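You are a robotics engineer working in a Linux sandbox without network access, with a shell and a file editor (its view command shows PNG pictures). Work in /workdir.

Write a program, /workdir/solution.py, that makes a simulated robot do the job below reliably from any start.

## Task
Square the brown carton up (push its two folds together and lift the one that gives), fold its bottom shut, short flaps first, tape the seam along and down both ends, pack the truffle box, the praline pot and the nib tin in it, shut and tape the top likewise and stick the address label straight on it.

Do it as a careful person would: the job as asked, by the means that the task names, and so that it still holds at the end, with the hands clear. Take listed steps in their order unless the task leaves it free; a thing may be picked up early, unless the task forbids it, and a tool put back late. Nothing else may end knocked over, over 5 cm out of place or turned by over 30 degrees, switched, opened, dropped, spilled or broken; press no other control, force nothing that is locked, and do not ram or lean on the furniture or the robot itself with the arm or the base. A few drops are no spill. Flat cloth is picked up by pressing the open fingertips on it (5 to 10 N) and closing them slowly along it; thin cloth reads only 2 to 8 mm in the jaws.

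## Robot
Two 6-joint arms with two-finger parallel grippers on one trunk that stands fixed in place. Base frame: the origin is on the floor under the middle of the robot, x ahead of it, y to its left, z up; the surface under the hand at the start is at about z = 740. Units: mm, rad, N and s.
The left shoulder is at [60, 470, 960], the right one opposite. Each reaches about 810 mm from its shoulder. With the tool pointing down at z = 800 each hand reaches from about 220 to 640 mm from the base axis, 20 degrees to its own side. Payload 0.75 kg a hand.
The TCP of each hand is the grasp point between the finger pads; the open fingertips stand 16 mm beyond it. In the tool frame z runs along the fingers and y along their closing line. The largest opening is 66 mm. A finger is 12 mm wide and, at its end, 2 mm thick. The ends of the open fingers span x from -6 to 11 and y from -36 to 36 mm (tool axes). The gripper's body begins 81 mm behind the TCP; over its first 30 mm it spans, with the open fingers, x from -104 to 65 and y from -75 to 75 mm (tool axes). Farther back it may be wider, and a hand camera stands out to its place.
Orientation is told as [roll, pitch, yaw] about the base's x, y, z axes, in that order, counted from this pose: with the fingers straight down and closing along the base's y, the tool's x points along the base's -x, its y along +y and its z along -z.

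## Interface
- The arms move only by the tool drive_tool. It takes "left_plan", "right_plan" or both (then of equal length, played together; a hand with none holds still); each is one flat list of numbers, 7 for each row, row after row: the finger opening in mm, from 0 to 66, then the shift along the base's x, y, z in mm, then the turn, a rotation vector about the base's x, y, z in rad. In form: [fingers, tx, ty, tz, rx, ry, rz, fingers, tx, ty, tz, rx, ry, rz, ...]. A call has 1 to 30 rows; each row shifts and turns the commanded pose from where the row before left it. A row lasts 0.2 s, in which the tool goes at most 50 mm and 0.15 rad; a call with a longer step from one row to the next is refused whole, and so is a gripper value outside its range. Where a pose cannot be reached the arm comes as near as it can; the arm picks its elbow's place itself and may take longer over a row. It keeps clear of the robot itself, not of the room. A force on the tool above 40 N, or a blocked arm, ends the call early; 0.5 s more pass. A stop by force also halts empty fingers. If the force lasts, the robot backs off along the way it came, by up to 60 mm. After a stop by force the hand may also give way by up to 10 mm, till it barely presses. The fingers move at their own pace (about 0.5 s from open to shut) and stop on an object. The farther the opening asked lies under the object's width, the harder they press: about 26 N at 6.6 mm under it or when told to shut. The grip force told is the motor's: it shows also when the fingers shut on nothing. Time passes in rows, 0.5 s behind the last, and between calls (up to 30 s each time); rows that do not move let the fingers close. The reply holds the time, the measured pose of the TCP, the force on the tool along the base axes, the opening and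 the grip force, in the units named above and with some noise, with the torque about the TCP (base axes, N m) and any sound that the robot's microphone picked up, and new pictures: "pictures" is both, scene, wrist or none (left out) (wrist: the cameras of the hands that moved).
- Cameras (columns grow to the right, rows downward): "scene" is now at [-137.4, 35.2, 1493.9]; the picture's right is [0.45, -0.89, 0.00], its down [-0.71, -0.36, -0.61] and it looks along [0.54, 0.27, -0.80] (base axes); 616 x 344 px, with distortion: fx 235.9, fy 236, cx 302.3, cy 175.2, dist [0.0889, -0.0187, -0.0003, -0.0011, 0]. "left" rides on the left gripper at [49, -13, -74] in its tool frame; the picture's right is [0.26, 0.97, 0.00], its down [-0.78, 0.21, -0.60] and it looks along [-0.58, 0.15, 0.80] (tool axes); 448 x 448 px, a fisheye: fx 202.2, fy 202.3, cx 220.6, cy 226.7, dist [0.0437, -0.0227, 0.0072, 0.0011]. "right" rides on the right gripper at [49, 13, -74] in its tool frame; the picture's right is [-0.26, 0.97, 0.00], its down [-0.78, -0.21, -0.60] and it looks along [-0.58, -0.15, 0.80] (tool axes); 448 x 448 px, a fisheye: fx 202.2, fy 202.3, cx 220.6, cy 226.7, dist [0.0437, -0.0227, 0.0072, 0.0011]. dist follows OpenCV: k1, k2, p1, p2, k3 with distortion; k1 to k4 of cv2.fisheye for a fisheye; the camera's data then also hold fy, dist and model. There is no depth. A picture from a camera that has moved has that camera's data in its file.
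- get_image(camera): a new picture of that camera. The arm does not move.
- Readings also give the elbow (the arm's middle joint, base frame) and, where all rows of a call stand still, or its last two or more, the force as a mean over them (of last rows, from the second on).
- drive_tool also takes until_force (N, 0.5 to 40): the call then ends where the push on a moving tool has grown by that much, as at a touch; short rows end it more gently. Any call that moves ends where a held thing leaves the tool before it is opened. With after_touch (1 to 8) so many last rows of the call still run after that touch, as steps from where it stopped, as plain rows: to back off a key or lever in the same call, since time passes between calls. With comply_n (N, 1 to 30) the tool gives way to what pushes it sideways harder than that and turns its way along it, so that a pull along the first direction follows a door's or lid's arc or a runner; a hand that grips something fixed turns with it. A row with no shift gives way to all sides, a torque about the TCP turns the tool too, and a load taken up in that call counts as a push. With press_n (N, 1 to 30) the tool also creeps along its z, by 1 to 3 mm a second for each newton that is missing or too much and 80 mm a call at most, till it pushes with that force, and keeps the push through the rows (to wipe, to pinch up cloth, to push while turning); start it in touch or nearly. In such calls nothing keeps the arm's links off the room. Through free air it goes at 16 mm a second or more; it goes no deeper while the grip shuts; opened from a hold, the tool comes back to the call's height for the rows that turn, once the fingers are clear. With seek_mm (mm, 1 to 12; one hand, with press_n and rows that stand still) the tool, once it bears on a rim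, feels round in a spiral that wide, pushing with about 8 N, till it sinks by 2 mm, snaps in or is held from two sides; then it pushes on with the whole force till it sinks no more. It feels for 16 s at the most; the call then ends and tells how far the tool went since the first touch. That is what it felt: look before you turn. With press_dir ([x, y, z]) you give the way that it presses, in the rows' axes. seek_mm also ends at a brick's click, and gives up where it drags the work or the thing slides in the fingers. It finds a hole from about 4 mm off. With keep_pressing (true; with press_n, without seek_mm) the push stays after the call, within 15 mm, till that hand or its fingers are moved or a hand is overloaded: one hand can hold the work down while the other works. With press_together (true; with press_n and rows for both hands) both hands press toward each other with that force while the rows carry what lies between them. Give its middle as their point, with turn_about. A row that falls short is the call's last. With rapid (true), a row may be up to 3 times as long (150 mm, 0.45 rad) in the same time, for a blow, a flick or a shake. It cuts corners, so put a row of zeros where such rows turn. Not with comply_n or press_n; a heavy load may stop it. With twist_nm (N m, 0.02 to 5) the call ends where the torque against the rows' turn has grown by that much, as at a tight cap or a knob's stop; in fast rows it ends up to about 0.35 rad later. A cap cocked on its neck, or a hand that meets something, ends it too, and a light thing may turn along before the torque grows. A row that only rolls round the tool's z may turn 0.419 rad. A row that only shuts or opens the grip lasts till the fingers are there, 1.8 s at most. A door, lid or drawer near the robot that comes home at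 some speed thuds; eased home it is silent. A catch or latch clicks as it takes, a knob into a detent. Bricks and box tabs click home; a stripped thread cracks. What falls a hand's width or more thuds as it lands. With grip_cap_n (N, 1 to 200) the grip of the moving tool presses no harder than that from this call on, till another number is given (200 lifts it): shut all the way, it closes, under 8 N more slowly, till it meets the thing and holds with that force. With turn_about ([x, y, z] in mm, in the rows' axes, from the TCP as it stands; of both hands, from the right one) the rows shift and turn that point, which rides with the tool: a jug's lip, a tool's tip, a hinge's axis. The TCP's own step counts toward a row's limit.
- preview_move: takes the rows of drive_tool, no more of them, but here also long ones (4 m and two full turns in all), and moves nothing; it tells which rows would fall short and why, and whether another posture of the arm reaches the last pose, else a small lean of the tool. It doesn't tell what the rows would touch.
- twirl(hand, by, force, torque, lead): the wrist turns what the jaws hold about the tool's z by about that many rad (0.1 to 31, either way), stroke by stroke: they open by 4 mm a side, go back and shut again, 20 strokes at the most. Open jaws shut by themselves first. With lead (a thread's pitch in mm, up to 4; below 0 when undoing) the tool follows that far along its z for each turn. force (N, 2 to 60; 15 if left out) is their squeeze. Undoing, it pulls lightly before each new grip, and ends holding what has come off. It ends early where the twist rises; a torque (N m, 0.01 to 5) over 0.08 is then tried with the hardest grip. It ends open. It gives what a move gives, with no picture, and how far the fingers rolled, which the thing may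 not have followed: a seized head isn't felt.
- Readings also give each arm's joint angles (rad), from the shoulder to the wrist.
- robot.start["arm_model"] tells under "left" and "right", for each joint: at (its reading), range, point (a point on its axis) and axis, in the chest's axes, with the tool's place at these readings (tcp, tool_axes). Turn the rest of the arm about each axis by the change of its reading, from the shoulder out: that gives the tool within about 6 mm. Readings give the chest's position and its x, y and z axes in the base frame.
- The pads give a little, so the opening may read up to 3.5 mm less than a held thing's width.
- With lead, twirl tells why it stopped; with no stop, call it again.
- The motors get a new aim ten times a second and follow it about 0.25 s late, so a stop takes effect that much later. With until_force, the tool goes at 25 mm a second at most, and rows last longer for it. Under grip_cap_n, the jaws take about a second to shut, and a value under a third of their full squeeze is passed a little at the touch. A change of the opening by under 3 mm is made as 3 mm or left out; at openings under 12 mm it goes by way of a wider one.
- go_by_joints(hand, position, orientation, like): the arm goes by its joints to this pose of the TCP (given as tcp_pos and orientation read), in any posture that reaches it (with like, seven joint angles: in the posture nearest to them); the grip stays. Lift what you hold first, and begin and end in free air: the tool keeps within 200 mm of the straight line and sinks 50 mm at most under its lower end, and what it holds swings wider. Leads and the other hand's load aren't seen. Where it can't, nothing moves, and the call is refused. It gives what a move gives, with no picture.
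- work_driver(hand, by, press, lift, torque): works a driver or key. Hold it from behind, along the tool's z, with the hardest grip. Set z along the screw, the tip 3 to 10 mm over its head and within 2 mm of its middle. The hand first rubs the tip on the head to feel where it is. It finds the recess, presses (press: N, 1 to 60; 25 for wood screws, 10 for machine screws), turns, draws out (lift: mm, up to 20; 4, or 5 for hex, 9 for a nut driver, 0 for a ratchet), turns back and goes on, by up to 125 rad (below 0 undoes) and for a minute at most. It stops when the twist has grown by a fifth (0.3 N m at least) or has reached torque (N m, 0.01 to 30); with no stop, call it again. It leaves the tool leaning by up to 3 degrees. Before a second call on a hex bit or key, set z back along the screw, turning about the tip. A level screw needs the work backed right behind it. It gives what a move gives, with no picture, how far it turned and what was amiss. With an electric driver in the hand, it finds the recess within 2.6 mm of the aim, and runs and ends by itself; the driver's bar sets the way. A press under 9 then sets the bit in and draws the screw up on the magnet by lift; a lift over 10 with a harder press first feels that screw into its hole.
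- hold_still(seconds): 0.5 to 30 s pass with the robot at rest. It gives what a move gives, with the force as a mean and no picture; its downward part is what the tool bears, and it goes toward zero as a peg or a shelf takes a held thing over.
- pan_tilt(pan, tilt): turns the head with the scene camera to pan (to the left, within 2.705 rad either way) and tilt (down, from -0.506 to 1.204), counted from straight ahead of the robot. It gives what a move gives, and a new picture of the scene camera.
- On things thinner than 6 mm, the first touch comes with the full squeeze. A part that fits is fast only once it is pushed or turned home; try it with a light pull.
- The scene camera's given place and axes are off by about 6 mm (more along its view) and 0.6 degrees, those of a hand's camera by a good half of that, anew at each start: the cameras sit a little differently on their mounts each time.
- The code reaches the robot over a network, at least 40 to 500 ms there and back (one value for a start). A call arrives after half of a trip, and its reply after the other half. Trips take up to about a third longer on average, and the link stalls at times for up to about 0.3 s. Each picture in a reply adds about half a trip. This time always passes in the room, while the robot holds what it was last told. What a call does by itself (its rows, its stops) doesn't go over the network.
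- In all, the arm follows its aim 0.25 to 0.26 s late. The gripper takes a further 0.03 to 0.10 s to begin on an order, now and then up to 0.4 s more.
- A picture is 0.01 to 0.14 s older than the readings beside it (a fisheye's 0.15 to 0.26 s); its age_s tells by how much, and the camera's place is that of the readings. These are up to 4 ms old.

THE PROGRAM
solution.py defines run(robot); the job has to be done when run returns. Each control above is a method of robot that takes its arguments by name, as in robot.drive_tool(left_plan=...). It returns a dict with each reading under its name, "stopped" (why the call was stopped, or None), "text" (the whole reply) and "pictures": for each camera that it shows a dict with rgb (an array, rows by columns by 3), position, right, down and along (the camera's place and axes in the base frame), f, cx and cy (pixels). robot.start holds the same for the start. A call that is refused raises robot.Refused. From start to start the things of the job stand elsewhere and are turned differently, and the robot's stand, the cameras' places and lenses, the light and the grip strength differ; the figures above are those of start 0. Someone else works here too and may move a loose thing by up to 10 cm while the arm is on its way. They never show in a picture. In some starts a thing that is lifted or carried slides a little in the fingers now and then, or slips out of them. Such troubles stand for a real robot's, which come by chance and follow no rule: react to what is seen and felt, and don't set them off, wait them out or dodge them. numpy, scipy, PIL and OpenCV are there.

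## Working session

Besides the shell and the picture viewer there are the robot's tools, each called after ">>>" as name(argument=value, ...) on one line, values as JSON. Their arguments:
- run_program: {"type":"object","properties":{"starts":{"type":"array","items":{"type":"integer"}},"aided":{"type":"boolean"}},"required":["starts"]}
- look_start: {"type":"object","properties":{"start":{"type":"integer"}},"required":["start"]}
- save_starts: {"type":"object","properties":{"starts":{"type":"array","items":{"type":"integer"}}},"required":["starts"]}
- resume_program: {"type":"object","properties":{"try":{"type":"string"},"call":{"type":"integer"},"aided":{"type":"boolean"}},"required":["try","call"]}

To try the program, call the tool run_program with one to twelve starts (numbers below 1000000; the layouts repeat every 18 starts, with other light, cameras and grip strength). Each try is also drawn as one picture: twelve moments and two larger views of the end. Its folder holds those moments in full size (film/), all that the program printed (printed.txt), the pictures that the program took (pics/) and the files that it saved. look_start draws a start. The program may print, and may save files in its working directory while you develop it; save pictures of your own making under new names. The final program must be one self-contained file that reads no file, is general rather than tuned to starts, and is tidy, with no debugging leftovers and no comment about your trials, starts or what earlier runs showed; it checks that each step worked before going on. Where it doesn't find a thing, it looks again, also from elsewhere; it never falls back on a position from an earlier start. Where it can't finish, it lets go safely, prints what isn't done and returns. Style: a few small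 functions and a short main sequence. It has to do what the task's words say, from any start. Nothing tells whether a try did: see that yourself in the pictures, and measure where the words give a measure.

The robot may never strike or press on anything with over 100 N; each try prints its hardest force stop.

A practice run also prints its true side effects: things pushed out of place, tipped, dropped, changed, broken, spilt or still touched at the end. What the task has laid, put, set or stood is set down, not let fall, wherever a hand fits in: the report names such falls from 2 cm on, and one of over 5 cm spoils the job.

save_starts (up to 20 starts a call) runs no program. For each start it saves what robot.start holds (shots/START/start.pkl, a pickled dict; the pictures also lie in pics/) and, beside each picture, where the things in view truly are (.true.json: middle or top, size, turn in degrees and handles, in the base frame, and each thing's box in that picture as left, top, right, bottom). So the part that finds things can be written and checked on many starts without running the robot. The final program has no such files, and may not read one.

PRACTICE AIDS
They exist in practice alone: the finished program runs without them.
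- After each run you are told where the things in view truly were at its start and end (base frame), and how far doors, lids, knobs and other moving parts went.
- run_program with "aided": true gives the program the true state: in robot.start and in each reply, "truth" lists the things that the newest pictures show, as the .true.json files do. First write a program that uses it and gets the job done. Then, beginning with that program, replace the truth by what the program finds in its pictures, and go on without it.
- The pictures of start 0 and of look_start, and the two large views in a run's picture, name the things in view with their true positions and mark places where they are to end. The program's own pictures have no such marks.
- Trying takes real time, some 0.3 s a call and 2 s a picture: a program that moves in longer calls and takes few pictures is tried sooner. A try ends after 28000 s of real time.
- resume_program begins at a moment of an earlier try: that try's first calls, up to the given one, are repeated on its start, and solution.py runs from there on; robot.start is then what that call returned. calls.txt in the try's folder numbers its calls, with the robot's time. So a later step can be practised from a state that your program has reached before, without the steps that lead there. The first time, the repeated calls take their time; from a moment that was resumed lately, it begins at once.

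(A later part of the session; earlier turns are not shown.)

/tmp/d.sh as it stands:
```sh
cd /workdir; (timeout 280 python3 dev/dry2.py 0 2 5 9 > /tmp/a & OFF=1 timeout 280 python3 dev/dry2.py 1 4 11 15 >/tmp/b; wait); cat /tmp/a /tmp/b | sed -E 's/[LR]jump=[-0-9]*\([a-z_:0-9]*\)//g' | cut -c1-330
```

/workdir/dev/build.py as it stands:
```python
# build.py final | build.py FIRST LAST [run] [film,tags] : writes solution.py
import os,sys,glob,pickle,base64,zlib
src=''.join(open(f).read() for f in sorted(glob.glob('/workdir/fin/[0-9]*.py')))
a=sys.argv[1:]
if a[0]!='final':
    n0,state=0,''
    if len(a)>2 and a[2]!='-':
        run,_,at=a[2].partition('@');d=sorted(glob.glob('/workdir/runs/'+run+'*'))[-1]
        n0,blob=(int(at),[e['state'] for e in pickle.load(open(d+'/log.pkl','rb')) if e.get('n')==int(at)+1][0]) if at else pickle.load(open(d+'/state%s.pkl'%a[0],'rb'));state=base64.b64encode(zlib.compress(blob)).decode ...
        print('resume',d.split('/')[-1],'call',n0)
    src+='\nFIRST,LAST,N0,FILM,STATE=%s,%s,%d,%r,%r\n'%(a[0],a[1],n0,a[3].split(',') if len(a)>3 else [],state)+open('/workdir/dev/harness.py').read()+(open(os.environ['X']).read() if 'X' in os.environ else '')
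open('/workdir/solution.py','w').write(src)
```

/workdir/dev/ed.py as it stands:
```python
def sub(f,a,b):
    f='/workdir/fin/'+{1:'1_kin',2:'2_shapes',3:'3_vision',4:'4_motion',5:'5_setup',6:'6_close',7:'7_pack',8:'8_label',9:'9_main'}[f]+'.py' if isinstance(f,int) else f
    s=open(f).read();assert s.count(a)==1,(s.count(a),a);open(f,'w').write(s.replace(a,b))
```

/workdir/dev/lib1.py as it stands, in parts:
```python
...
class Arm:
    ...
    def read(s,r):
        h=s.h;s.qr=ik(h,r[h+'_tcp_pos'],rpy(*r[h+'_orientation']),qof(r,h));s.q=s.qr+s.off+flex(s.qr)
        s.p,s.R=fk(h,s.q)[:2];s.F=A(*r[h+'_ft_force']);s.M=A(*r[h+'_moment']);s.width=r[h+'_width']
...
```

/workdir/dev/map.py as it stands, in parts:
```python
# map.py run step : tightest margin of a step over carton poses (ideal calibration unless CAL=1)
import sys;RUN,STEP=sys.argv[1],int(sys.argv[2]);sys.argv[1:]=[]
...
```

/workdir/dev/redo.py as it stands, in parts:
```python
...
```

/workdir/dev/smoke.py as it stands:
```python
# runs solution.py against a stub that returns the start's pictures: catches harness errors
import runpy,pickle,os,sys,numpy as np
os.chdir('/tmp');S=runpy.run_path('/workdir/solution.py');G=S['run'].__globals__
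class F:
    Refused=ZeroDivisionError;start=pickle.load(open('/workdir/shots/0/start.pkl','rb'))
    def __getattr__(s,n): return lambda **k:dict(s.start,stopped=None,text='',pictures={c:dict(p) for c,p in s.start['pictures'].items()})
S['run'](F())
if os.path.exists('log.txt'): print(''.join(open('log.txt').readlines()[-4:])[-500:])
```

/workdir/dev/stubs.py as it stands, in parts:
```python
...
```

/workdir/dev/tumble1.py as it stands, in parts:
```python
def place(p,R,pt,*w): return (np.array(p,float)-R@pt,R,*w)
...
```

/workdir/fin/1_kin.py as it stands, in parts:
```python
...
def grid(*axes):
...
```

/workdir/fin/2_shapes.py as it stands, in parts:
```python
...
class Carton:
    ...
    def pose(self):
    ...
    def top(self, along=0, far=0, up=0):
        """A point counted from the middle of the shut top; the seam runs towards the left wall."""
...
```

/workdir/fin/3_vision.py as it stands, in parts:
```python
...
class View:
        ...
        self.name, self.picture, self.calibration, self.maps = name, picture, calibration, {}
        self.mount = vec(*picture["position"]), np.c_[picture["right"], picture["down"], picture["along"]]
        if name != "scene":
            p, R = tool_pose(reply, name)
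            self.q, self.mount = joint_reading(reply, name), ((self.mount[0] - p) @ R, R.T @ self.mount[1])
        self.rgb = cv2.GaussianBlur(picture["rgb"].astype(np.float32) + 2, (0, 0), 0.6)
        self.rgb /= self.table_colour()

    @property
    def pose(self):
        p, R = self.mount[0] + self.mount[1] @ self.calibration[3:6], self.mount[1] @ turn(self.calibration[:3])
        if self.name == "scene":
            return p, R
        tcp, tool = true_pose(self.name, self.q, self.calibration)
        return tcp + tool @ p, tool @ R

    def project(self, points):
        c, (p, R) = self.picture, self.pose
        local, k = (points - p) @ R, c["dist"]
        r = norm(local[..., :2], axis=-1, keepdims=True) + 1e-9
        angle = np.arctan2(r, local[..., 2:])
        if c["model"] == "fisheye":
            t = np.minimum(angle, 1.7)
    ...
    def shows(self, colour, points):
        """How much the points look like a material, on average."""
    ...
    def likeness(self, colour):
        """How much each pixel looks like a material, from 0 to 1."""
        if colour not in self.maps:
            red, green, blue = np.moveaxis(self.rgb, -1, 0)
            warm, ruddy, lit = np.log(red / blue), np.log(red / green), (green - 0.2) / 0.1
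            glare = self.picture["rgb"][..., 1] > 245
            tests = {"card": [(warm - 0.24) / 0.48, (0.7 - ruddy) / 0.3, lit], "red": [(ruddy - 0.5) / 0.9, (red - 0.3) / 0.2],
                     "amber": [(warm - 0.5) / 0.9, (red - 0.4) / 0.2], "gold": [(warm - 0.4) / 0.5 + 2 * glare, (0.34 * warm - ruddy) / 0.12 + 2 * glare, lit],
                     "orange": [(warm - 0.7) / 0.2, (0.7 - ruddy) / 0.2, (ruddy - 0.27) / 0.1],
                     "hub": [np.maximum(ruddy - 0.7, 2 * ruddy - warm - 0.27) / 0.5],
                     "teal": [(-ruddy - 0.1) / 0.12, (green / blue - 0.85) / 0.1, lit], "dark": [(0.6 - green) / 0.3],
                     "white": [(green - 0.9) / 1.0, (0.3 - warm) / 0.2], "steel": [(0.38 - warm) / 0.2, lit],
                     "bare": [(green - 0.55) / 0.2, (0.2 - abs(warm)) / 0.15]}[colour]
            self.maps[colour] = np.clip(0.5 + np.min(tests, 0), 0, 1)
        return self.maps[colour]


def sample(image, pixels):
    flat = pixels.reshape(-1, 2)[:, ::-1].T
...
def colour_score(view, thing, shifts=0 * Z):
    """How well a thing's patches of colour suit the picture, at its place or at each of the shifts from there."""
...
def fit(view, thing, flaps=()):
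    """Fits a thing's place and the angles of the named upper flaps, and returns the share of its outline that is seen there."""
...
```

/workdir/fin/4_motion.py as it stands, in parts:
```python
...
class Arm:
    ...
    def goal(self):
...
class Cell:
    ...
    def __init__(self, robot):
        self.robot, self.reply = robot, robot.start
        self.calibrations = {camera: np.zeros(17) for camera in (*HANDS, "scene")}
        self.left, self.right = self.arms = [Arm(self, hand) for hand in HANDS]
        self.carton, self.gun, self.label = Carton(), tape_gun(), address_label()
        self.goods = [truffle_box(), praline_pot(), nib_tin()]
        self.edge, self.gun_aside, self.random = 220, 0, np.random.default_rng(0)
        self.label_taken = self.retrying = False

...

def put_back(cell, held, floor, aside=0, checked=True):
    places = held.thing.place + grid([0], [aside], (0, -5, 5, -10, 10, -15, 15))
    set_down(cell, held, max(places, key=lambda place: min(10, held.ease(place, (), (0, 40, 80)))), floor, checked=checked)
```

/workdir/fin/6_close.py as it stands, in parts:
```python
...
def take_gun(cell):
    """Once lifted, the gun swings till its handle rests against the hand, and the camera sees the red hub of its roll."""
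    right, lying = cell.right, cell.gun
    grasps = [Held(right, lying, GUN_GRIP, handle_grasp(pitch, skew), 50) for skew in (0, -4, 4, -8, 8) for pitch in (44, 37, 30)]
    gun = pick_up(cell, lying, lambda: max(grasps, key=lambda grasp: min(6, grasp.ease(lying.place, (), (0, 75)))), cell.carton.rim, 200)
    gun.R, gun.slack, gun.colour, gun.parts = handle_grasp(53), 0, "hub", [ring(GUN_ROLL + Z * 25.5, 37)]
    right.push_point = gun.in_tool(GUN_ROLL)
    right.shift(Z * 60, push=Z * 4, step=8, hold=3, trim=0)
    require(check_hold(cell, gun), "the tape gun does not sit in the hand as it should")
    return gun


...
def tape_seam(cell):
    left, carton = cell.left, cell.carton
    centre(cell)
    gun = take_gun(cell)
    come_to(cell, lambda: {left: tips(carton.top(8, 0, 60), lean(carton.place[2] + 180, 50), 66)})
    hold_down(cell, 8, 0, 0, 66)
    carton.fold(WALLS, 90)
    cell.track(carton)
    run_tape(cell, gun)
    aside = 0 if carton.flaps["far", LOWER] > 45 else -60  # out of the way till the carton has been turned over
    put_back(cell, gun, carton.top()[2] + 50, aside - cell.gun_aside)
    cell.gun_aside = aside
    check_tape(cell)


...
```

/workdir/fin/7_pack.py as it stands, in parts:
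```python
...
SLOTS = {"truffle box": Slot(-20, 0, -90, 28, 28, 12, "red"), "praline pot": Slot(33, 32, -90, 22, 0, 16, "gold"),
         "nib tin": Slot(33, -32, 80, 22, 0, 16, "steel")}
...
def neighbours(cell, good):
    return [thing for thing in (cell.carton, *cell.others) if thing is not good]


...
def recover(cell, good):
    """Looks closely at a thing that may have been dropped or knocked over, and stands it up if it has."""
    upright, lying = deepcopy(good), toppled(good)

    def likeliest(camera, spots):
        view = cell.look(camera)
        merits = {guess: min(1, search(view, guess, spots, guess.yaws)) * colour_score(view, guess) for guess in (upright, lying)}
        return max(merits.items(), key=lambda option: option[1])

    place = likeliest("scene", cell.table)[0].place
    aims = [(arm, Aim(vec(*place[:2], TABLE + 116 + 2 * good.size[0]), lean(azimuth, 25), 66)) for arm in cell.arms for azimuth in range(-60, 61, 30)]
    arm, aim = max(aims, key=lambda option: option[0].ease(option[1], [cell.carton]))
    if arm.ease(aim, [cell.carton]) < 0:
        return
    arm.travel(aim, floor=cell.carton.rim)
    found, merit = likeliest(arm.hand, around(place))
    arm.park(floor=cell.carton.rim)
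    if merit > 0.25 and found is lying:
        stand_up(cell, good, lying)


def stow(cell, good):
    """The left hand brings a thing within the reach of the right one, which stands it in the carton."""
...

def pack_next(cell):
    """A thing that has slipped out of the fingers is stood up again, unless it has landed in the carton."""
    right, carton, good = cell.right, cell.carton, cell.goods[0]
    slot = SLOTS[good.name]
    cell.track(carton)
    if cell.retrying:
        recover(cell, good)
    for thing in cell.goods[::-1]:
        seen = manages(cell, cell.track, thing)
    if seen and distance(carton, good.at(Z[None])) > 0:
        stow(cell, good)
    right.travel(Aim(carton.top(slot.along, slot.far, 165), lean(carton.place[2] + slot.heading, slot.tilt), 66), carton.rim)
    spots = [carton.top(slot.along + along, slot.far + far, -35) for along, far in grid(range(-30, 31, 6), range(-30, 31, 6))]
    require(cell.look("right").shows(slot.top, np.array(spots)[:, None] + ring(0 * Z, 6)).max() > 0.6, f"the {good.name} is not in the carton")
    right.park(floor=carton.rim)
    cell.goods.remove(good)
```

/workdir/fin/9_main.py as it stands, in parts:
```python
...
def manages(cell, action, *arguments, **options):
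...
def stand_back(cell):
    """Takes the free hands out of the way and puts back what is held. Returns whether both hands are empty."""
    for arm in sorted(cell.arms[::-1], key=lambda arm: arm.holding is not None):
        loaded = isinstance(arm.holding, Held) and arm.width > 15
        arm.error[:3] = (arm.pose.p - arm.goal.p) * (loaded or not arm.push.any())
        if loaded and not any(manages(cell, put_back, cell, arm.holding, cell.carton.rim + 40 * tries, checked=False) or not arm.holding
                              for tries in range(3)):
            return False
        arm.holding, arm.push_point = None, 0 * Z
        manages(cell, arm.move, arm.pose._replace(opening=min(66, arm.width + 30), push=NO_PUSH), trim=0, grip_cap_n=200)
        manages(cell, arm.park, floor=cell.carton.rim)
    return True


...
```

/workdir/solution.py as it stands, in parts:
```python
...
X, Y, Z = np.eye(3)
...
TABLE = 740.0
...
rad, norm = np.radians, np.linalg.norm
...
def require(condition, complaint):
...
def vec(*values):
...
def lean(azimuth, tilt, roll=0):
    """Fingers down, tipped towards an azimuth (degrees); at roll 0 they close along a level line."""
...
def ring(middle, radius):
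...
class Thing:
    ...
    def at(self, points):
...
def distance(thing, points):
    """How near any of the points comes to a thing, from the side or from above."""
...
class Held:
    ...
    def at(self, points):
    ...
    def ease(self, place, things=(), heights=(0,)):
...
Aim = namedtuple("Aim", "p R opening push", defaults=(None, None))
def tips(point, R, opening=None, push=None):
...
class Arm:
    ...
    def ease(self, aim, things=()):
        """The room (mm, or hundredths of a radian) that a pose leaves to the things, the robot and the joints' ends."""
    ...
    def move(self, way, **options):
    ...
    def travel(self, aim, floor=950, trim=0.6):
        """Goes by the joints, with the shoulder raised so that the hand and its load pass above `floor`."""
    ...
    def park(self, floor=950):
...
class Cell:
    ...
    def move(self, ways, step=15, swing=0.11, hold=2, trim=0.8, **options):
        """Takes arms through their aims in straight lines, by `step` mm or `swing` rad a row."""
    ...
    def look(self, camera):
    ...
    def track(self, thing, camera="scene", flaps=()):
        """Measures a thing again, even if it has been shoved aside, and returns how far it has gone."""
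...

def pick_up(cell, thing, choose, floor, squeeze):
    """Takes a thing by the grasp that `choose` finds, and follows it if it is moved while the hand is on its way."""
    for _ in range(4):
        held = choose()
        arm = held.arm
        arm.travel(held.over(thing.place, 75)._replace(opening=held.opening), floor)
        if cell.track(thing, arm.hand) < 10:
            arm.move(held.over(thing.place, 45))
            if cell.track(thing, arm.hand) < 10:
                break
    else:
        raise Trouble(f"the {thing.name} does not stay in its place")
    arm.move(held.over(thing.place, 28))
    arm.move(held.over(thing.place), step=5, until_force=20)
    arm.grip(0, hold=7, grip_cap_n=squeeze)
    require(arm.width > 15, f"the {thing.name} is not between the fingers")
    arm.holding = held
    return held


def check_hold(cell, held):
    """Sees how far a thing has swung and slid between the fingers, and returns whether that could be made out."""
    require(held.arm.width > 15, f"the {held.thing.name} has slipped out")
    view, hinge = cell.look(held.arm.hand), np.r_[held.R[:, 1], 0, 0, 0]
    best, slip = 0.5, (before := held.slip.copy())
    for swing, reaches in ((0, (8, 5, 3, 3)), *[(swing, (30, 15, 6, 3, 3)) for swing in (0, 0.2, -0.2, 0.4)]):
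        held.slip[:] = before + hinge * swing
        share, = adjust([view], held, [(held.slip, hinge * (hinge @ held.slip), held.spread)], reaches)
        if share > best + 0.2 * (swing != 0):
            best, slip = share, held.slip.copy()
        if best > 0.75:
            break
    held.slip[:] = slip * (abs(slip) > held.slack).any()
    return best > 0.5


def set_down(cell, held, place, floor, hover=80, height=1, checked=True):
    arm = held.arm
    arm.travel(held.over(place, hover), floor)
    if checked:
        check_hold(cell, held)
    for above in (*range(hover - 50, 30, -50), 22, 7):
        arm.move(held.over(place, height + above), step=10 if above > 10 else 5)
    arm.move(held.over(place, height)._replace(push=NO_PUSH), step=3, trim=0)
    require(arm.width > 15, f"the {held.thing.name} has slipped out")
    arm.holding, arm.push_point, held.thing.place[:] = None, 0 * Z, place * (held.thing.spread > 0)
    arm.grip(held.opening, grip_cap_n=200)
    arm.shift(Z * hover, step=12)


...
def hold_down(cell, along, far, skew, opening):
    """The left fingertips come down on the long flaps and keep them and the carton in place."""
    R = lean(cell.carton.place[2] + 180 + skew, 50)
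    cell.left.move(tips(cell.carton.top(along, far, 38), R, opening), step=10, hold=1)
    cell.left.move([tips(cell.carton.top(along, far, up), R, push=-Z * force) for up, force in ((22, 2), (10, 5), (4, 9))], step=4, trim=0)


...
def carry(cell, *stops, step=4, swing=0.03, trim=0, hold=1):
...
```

```bash
cd /workdir && cat > /tmp/e.py <<'EOF'
exec(open('dev/ed.py').read())
sub(4,'''def put_back(cell, held, floor, aside=0, checked=True):
    places = held.thing.place + grid([0], [aside], (0, -5, 5, -10, 10, -15, 15))
''','''def put_back(cell, held, home, floor, checked=True):
    """Sets a thing down at `home`, turned no more than the arm's reach calls for."""
    places = home + grid([0], [0], (0, -5, 5, -10, 10, -15, 15))
''')
sub(4,'self.edge, self.gun_aside, self.random = 220, 0,','self.edge, self.gun_home, self.random = 220, None,')
sub(6,'''    put_back(cell, gun, carton.top()[2] + 50, aside - cell.gun_aside)
    cell.gun_aside = aside
''','''    put_back(cell, gun, cell.gun_home + Y * aside, carton.top()[2] + 50)
''')
sub(6,'''    gun.R, gun.slack,''','''    if cell.gun_home is None:
        cell.gun_home = lying.place.copy()
    gun.R, gun.slack,''')
sub(9,'''        loaded = isinstance(arm.holding, Held) and arm.width > 15
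        arm.error[:3] = (arm.pose.p - arm.goal.p) * (loaded or not arm.push.any())
        if loaded and not any(manages(cell, put_back, cell, arm.holding, cell.carton.rim + 40 * tries, checked=False) or not arm.holding
                              for tries in range(3)):
            return False
''','''        held, loaded = arm.holding, isinstance(arm.holding, Held) and arm.width > 15
        arm.error[:3] = (arm.pose.p - arm.goal.p) * (loaded or not arm.push.any())
        for above in (0, 40, 80):
            if loaded and arm.holding:
                manages(cell, put_back, cell, held, held.thing.place, cell.carton.rim + above, checked=False)
        if loaded and arm.holding and arm.width > 15:
            return False
''')
EOF
python3 /tmp/e.py; grep -n "gun_aside" fin/* dev/stubs.py dev/redo.py dev/map.py; awk 'length>132{print FILENAME":"FNR": "$0}' fin/*.py; for f in fin/*.py; do echo $f $(tail -c 3 $f | xxd -p); done
```

```text
fin/3_vision.py:45:         brightness = np.median(sample(self.rgb[..., 1], self.project(grid(xs, range(-60, 240, 5), [TABLE]))).reshape(len(xs), -1), 1)
fin/3_vision.py:59:                      "amber": [(warm - 0.5) / 0.9, (red - 0.4) / 0.2], "gold": [(warm - 0.4) / 0.5 + 2 * glare, (0.34 * warm - ruddy) / 0.12 + 2 * glare, lit],
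fin/3_vision.py:190:     merits = {guess: fit(view, guess, flaps) + colour_score(view, guess) for guess in starts if starts[guess] >= 0.85 * max(starts.values())}
fin/4_motion.py:93:         rows = np.r_[0, np.cumsum(np.maximum(norm(np.diff(way, axis=0), axis=1) / swing, norm(np.diff(spots, axis=0), axis=1) / 30))]
fin/5_setup.py:153:     """Pinches the long wall that lies on top, or the same wall of a carton that has swung round, and stands the carton bottom up."""
fin/6_close.py:135:     gun = pick_up(cell, lying, lambda: max(grasps, key=lambda grasp: min(6, grasp.ease(lying.place, (), (0, 75)))), cell.carton.rim, 200)
fin/6_close.py:149:     cell.left.move([tips(cell.carton.top(along, far, up), R, push=-Z * force) for up, force in ((22, 2), (10, 5), (4, 9))], step=4, trim=0)
fin/6_close.py:259:         carry(cell, (carton.top(up=gap * 0.7 - depth), carton.place[2], 82, 0, gap, force), step=3 + gap / 4, trim=0.8 * (gap > 0), hold=2)
fin/7_pack.py:67:     grasps = [Held(arm, lying, grip, turn(X * rad(aside)) @ lean(180, tilt, roll), 66) for arm in cell.arms for aside in (0, -20, 20)
fin/7_pack.py:69:     held = pick_up(cell, lying, lambda: max(grasps, key=lambda grasp: min(10, grasp.ease(lying.place, obstacles, (0, 90)))), cell.carton.rim, 16)
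fin/7_pack.py:86:     aims = [(arm, Aim(vec(*place[:2], TABLE + 116 + 2 * good.size[0]), lean(azimuth, 25), 66)) for arm in cell.arms for azimuth in range(-60, 61, 30)]
fin/7_pack.py:133:     require(cell.look("right").shows(slot.top, np.array(spots)[:, None] + ring(0 * Z, 6)).max() > 0.6, f"the {good.name} is not in the carton")
fin/1_kin.py
fin/2_shapes.py
fin/3_vision.py
fin/4_motion.py
fin/5_setup.py
fin/6_close.py
fin/7_pack.py
fin/8_label.py
fin/9_main.pybash: xxd: command not found
bash: xxd: command not found
bash: xxd: command not found
bash: xxd: command not found
bash: xxd: command not found
bash: xxd: command not found
bash: xxd: command not found
bash: xxd: command not found
bash: xxd: command not found
```

```bash
cd /workdir && cat > /tmp/e.py <<'EOF'
exec(open('dev/ed.py').read())
sub(9,'''        held, loaded = arm.holding, isinstance(arm.holding, Held) and arm.width > 15
        arm.error[:3] = (arm.pose.p - arm.goal.p) * (loaded or not arm.push.any())
        for above in (0, 40, 80):
            if loaded and arm.holding:
                manages(cell, put_back, cell, held, held.thing.place, cell.carton.rim + above, checked=False)
        if loaded and arm.holding and arm.width > 15:
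            return False
''','''        arm.error[:3] = (arm.pose.p - arm.goal.p) * (arm.loaded or not arm.push.any())
        for above in (0, 40, 80):
            if arm.loaded:
                manages(cell, put_back, cell, arm.holding, arm.holding.thing.place, cell.carton.rim + above, checked=False)
        if arm.loaded:
            return False
''')
sub(4,'''    @property
    def pose(self):
        return Aim(''','''    @property
    def loaded(self):
        return isinstance(self.holding, Held) and self.width > 15

    @property
    def pose(self):
        return Aim(''')
sub(4,'''    require(arm.width > 15, f"the {thing.name} is not between the fingers")
    arm.holding = held
''','''    arm.holding = held
    require(arm.loaded, f"the {thing.name} is not between the fingers")
''')
sub(4,'require(held.arm.width > 15, f','require(held.arm.loaded, f')
sub(4,'require(arm.width > 15, f"the {held','require(arm.loaded, f"the {held')
sub(3,'''        brightness = np.median(sample(self.rgb[..., 1], self.project(grid(xs, range(-60, 240, 5), [TABLE]))).reshape(len(xs), -1), 1)
''','''        green = sample(self.rgb[..., 1], self.project(grid(xs, range(-60, 240, 5), [TABLE])))
        brightness = np.median(green.reshape(len(xs), -1), 1)
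''')
s=open('fin/3_vision.py').read();a=s.index('            tests = {"card"');b=s.index('            self.maps[colour] = ')
open('fin/3_vision.py','w').write(s[:a]+'''            tests = {"card": [(warm - 0.24) / 0.48, (0.7 - ruddy) / 0.3, lit],
                     "red": [(ruddy - 0.5) / 0.9, (red - 0.3) / 0.2],
                     "amber": [(warm - 0.5) / 0.9, (red - 0.4) / 0.2],
                     "gold": [(warm - 0.4) / 0.5 + 2 * glare, (0.34 * warm - ruddy) / 0.12 + 2 * glare, lit],
                     "orange": [(warm - 0.7) / 0.2, (0.7 - ruddy) / 0.2, (ruddy - 0.27) / 0.1],
                     "hub": [np.maximum(ruddy - 0.7, 2 * ruddy - warm - 0.27) / 0.5],
                     "teal": [(-ruddy - 0.1) / 0.12, (green / blue - 0.85) / 0.1, lit],
                     "steel": [(0.38 - warm) / 0.2, lit],
                     "white": [(green - 0.9) / 1.0, (0.3 - warm) / 0.2],
                     "dark": [(0.6 - green) / 0.3],
                     "bare": [(green - 0.55) / 0.2, (0.2 - abs(warm)) / 0.15]}[colour]
'''+s[b:])
sub(3,'''    merits = {guess: fit(view, guess, flaps) + colour_score(view, guess) for guess in starts if starts[guess] >= 0.85 * max(starts.values())}
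''','''    likely = [guess for guess, score in starts.items() if score >= 0.85 * max(starts.values())]
    merits = {guess: fit(view, guess, flaps) + colour_score(view, guess) for guess in likely}
''')
sub(4,'''        rows = np.r_[0, np.cumsum(np.maximum(norm(np.diff(way, axis=0), axis=1) / swing, norm(np.diff(spots, axis=0), axis=1) / 30))]
''','''        swings, steps = (norm(np.diff(path, axis=0), axis=1) for path in (way, spots))
        rows = np.r_[0, np.cumsum(np.maximum(swings / swing, steps / 30))]
''')
sub(5,'"""Pinches the long wall that lies on top, or the same wall of a carton that has swung round, and stands the carton bottom up."""','"""Pinches the long wall that lies on top and stands the carton bottom up; if it has swung round, sets it right."""')
sub(4,'''def pick_up(cell, thing, choose,''','''def roomiest(grasps, things=()):
    """The first of the grasps that has room enough where the thing now is, else the one that has the most."""
    return lambda: max(grasps, key=lambda grasp: min(6, grasp.ease(grasp.thing.place, things, (0, 75))))


def pick_up(cell, thing, choose,''')
sub(6,'''lambda: max(grasps, key=lambda grasp: min(6, grasp.ease(lying.place, (), (0, 75))))''','roomiest(grasps)')
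sub(7,'''lambda: max(grasps, key=lambda grasp: min(10, grasp.ease(lying.place, obstacles, (0, 90))))''','roomiest(grasps, obstacles)')
sub(6,'''    R = lean(cell.carton.place[2] + 180 + skew, 50)
    cell.left.move(tips(cell.carton.top(along, far, 38), R, opening), step=10, hold=1)
    cell.left.move([tips(cell.carton.top(along, far, up), R, push=-Z * force) for up, force in ((22, 2), (10, 5), (4, 9))], step=4, trim=0)
''','''    spot, R = cell.carton.top(along, far), lean(cell.carton.place[2] + 180 + skew, 50)
    cell.left.move(tips(spot + Z * 38, R, opening), step=10, hold=1)
    cell.left.move([tips(spot + Z * up, R, push=-Z * force) for up, force in ((22, 2), (10, 5), (4, 9))], step=4, trim=0)
''')
sub(6,'''        carry(cell, (carton.top(up=gap * 0.7 - depth), carton.place[2], 82, 0, gap, force), step=3 + gap / 4, trim=0.8 * (gap > 0), hold=2)
''','''        stop = carton.top(up=gap * 0.7 - depth), carton.place[2], 82, 0, gap, force
        carry(cell, stop, step=3 + gap / 4, trim=0.8 * (gap > 0), hold=2)
''')
sub(7,''' 66) for arm in cell.arms for aside in (0, -20, 20)
              for tilt, roll in''',''' 66)
              for aside in (0, -20, 20) for arm in cell.arms
              for tilt, roll in''')
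sub(7,'''    aims = [(arm, Aim(vec(*place[:2], TABLE + 116 + 2 * good.size[0]), lean(azimuth, 25), 66)) for arm in cell.arms for azimuth in range(-60, 61, 30)]
''','''    above = vec(*place[:2], TABLE + 116 + 2 * good.size[0])
    aims = [(arm, Aim(above, lean(azimuth, 25), 66)) for arm in cell.arms for azimuth in range(-60, 61, 30)]
''')
s=open('fin/7_pack.py').read();a=s.index('def pack_next')
open('fin/7_pack.py','w').write(s[:a]+'''def is_packed(cell, good):
    """Whether the right hand's camera sees the thing's top at its slot in the carton."""
    right, carton, slot = cell.right, cell.carton, SLOTS[good.name]
    right.travel(Aim(carton.top(slot.along, slot.far, 165), lean(carton.place[2] + slot.heading, slot.tilt), 66), carton.rim)
    spots = carton.top(slot.along, slot.far, -35) + grid(range(-30, 31, 6), range(-30, 31, 6), [0]) @ carton.pose[1].T
    return cell.look("right").shows(slot.top, spots[:, None] + ring(0 * Z, 6)).max() > 0.6


def pack_next(cell):
    """A thing that has slipped out of the fingers is taken up again, unless it has landed in the carton."""
    good = cell.goods[0]
    cell.track(cell.carton)
    if cell.retrying:
        recover(cell, good)
    for thing in cell.goods[1:]:
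        manages(cell, cell.track, thing)
    if manages(cell, cell.track, good) and distance(cell.carton, good.at(Z[None])) > 0:
        stow(cell, good)
    require(is_packed(cell, good), f"the {good.name} is not in the carton")
    cell.right.park(floor=cell.carton.rim)
    cell.goods.remove(good)
''')
sub('dev/build.py',"src=''.join(open(f).read() for f in sorted(glob.glob('/workdir/fin/[0-9]*.py')))","src='\\n\\n\\n'.join(open(f).read().strip() for f in sorted(glob.glob('/workdir/fin/[0-9]*.py')))+'\\n'")
EOF
python3 /tmp/e.py; cat dev/stubs.py | cut -c1-200; python3 dev/build.py final; python3 -m pyflakes solution.py 2>&1 | head; python3 -m pycodestyle --max-line-length=135 solution.py 2>&1 | head -3; wc solution.py; bash /tmp/d.sh
```

```text
WIDTH.update(pick_up=22)
def hp(cell,held,obstacles,f=handover_place):
    p=f(cell,held,obstacles);out.append('H%s r%.0f'%(p.astype(int),packing_grasp(cell,held.thing,p,obstacles)[1]));return p
if os.environ.get('H'): handover_place=hp
def check_hold(cell,held): return True
def is_taped(*a): return True
class NoView:
    def shows(s,c,p): return np.ones(1)*(c!='white')
Cell.look=lambda c,*a:NoView()
def fit(*a): return 1
WIDTH.update(set_down=22)
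pu=pick_up
def pick_up(c,th,*a):
    c.busy=th;h=pu(c,th,*a)
    if os.environ.get('V'): out.append('%s %s t%.0f a%.0f'%(h.arm.hand[0],th.place.round(),np.degrees(np.arccos(-h.R[2,2])),h.grip[0]))
    return h
tl=take_label
def take_label(c):
    s=tl(c);out.append('skew %d'%s);return s
python3.13: No module named pyflakes
python3.13: No module named pycodestyle
 1602  9354 74043 solution.py
0   Rq5=7(set_down:255)  Lq5=7(fold_short_flaps:28)  skew 5 
2   Rq5=7(set_down:255)  Lq5=7(fold_short_flaps:28)  skew 5 
5 Lq5=7(overbend:139)   Rq5=7(set_down:255)  Lq5=7(fold_short_flaps:28)  skew -20 
9  Rlim=8(pick_up:225q4)  Rq5=7(set_down:255)  Lq5=7(fold_short_flaps:28)  skew 30 
1 Llim=3(square_up:116q2) Lreach=6(square_up:116)   Rq5=6(set_down:255)  Lq5=4(fold_short_flaps:28)  skew 10 
4   Rq5=-1(set_down:255)  Lq5=4(fold_short_flaps:28)  skew -45 Lcarton=1(take_label:31) 
11    Lq5=7(fold_short_flaps:28)  skew 5 
15   Llabel=6(pick_up:225) Rq5=5(set_down:255)  Lq5=7(fold_short_flaps:28)  skew 5 
```

```bash
cd /workdir && cat > /tmp/e.py <<'EOF'
exec(open('dev/ed.py').read())
sub(7,'''if thing is not good]
''','''if thing.name != good.name]


def require_on_table(cell, good):
    """Guards against taking a part of something else for the thing."""
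    require(min(distance(thing, good.at(Z[None])) for thing in neighbours(cell, good)) > 0, f"the {good.name} is not on the table")
''')
sub(7,'''    if merit > 0.25 and found is lying:
''','''    if merit > 0.25 and found is lying:
        require_on_table(cell, lying)
''')
sub(7,'''    return cell.look("right").shows(slot.top, spots[:, None] + ring(0 * Z, 6)).max() > 0.6
''','''    view = cell.look("right")
    right.park(floor=carton.rim)
    return view.shows(slot.top, spots[:, None] + ring(0 * Z, 6)).max() > 0.6
''')
s=open('fin/7_pack.py').read();a=s.index('    if cell.retrying:\n        recover')
open('fin/7_pack.py','w').write(s[:a]+'''    if not (cell.retrying and is_packed(cell, good)):
        for thing in cell.goods[1:]:
            manages(cell, cell.track, thing)
        if cell.retrying:
            recover(cell, good)
        cell.track(good)
        require_on_table(cell, good)
        stow(cell, good)
        require(is_packed(cell, good), f"the {good.name} is not in the carton")
    cell.goods.remove(good)
''')
EOF
python3 /tmp/e.py; SKIP=7 L=9 timeout 500 python3 dev/dry2.py 15 0 | sed -E 's/[LR]jump=[-0-9]*\([a-z_:0-9]*\)//g' | cut -c1-250; python3 dev/build.py 0 12 - && timeout 280 python3 dev/smoke.py | tail -4
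```

```text
15 Llabel=6(pick_up:225) 
0 
215 manages<stand_back L[297,175,1094] e[0,0,0] F[1,0,0] w66.0 
216 travel<park L[297,175,1094] e[-23,-255,34] F[1,0,0] w66.0 
== end call 216 cpu 72
```

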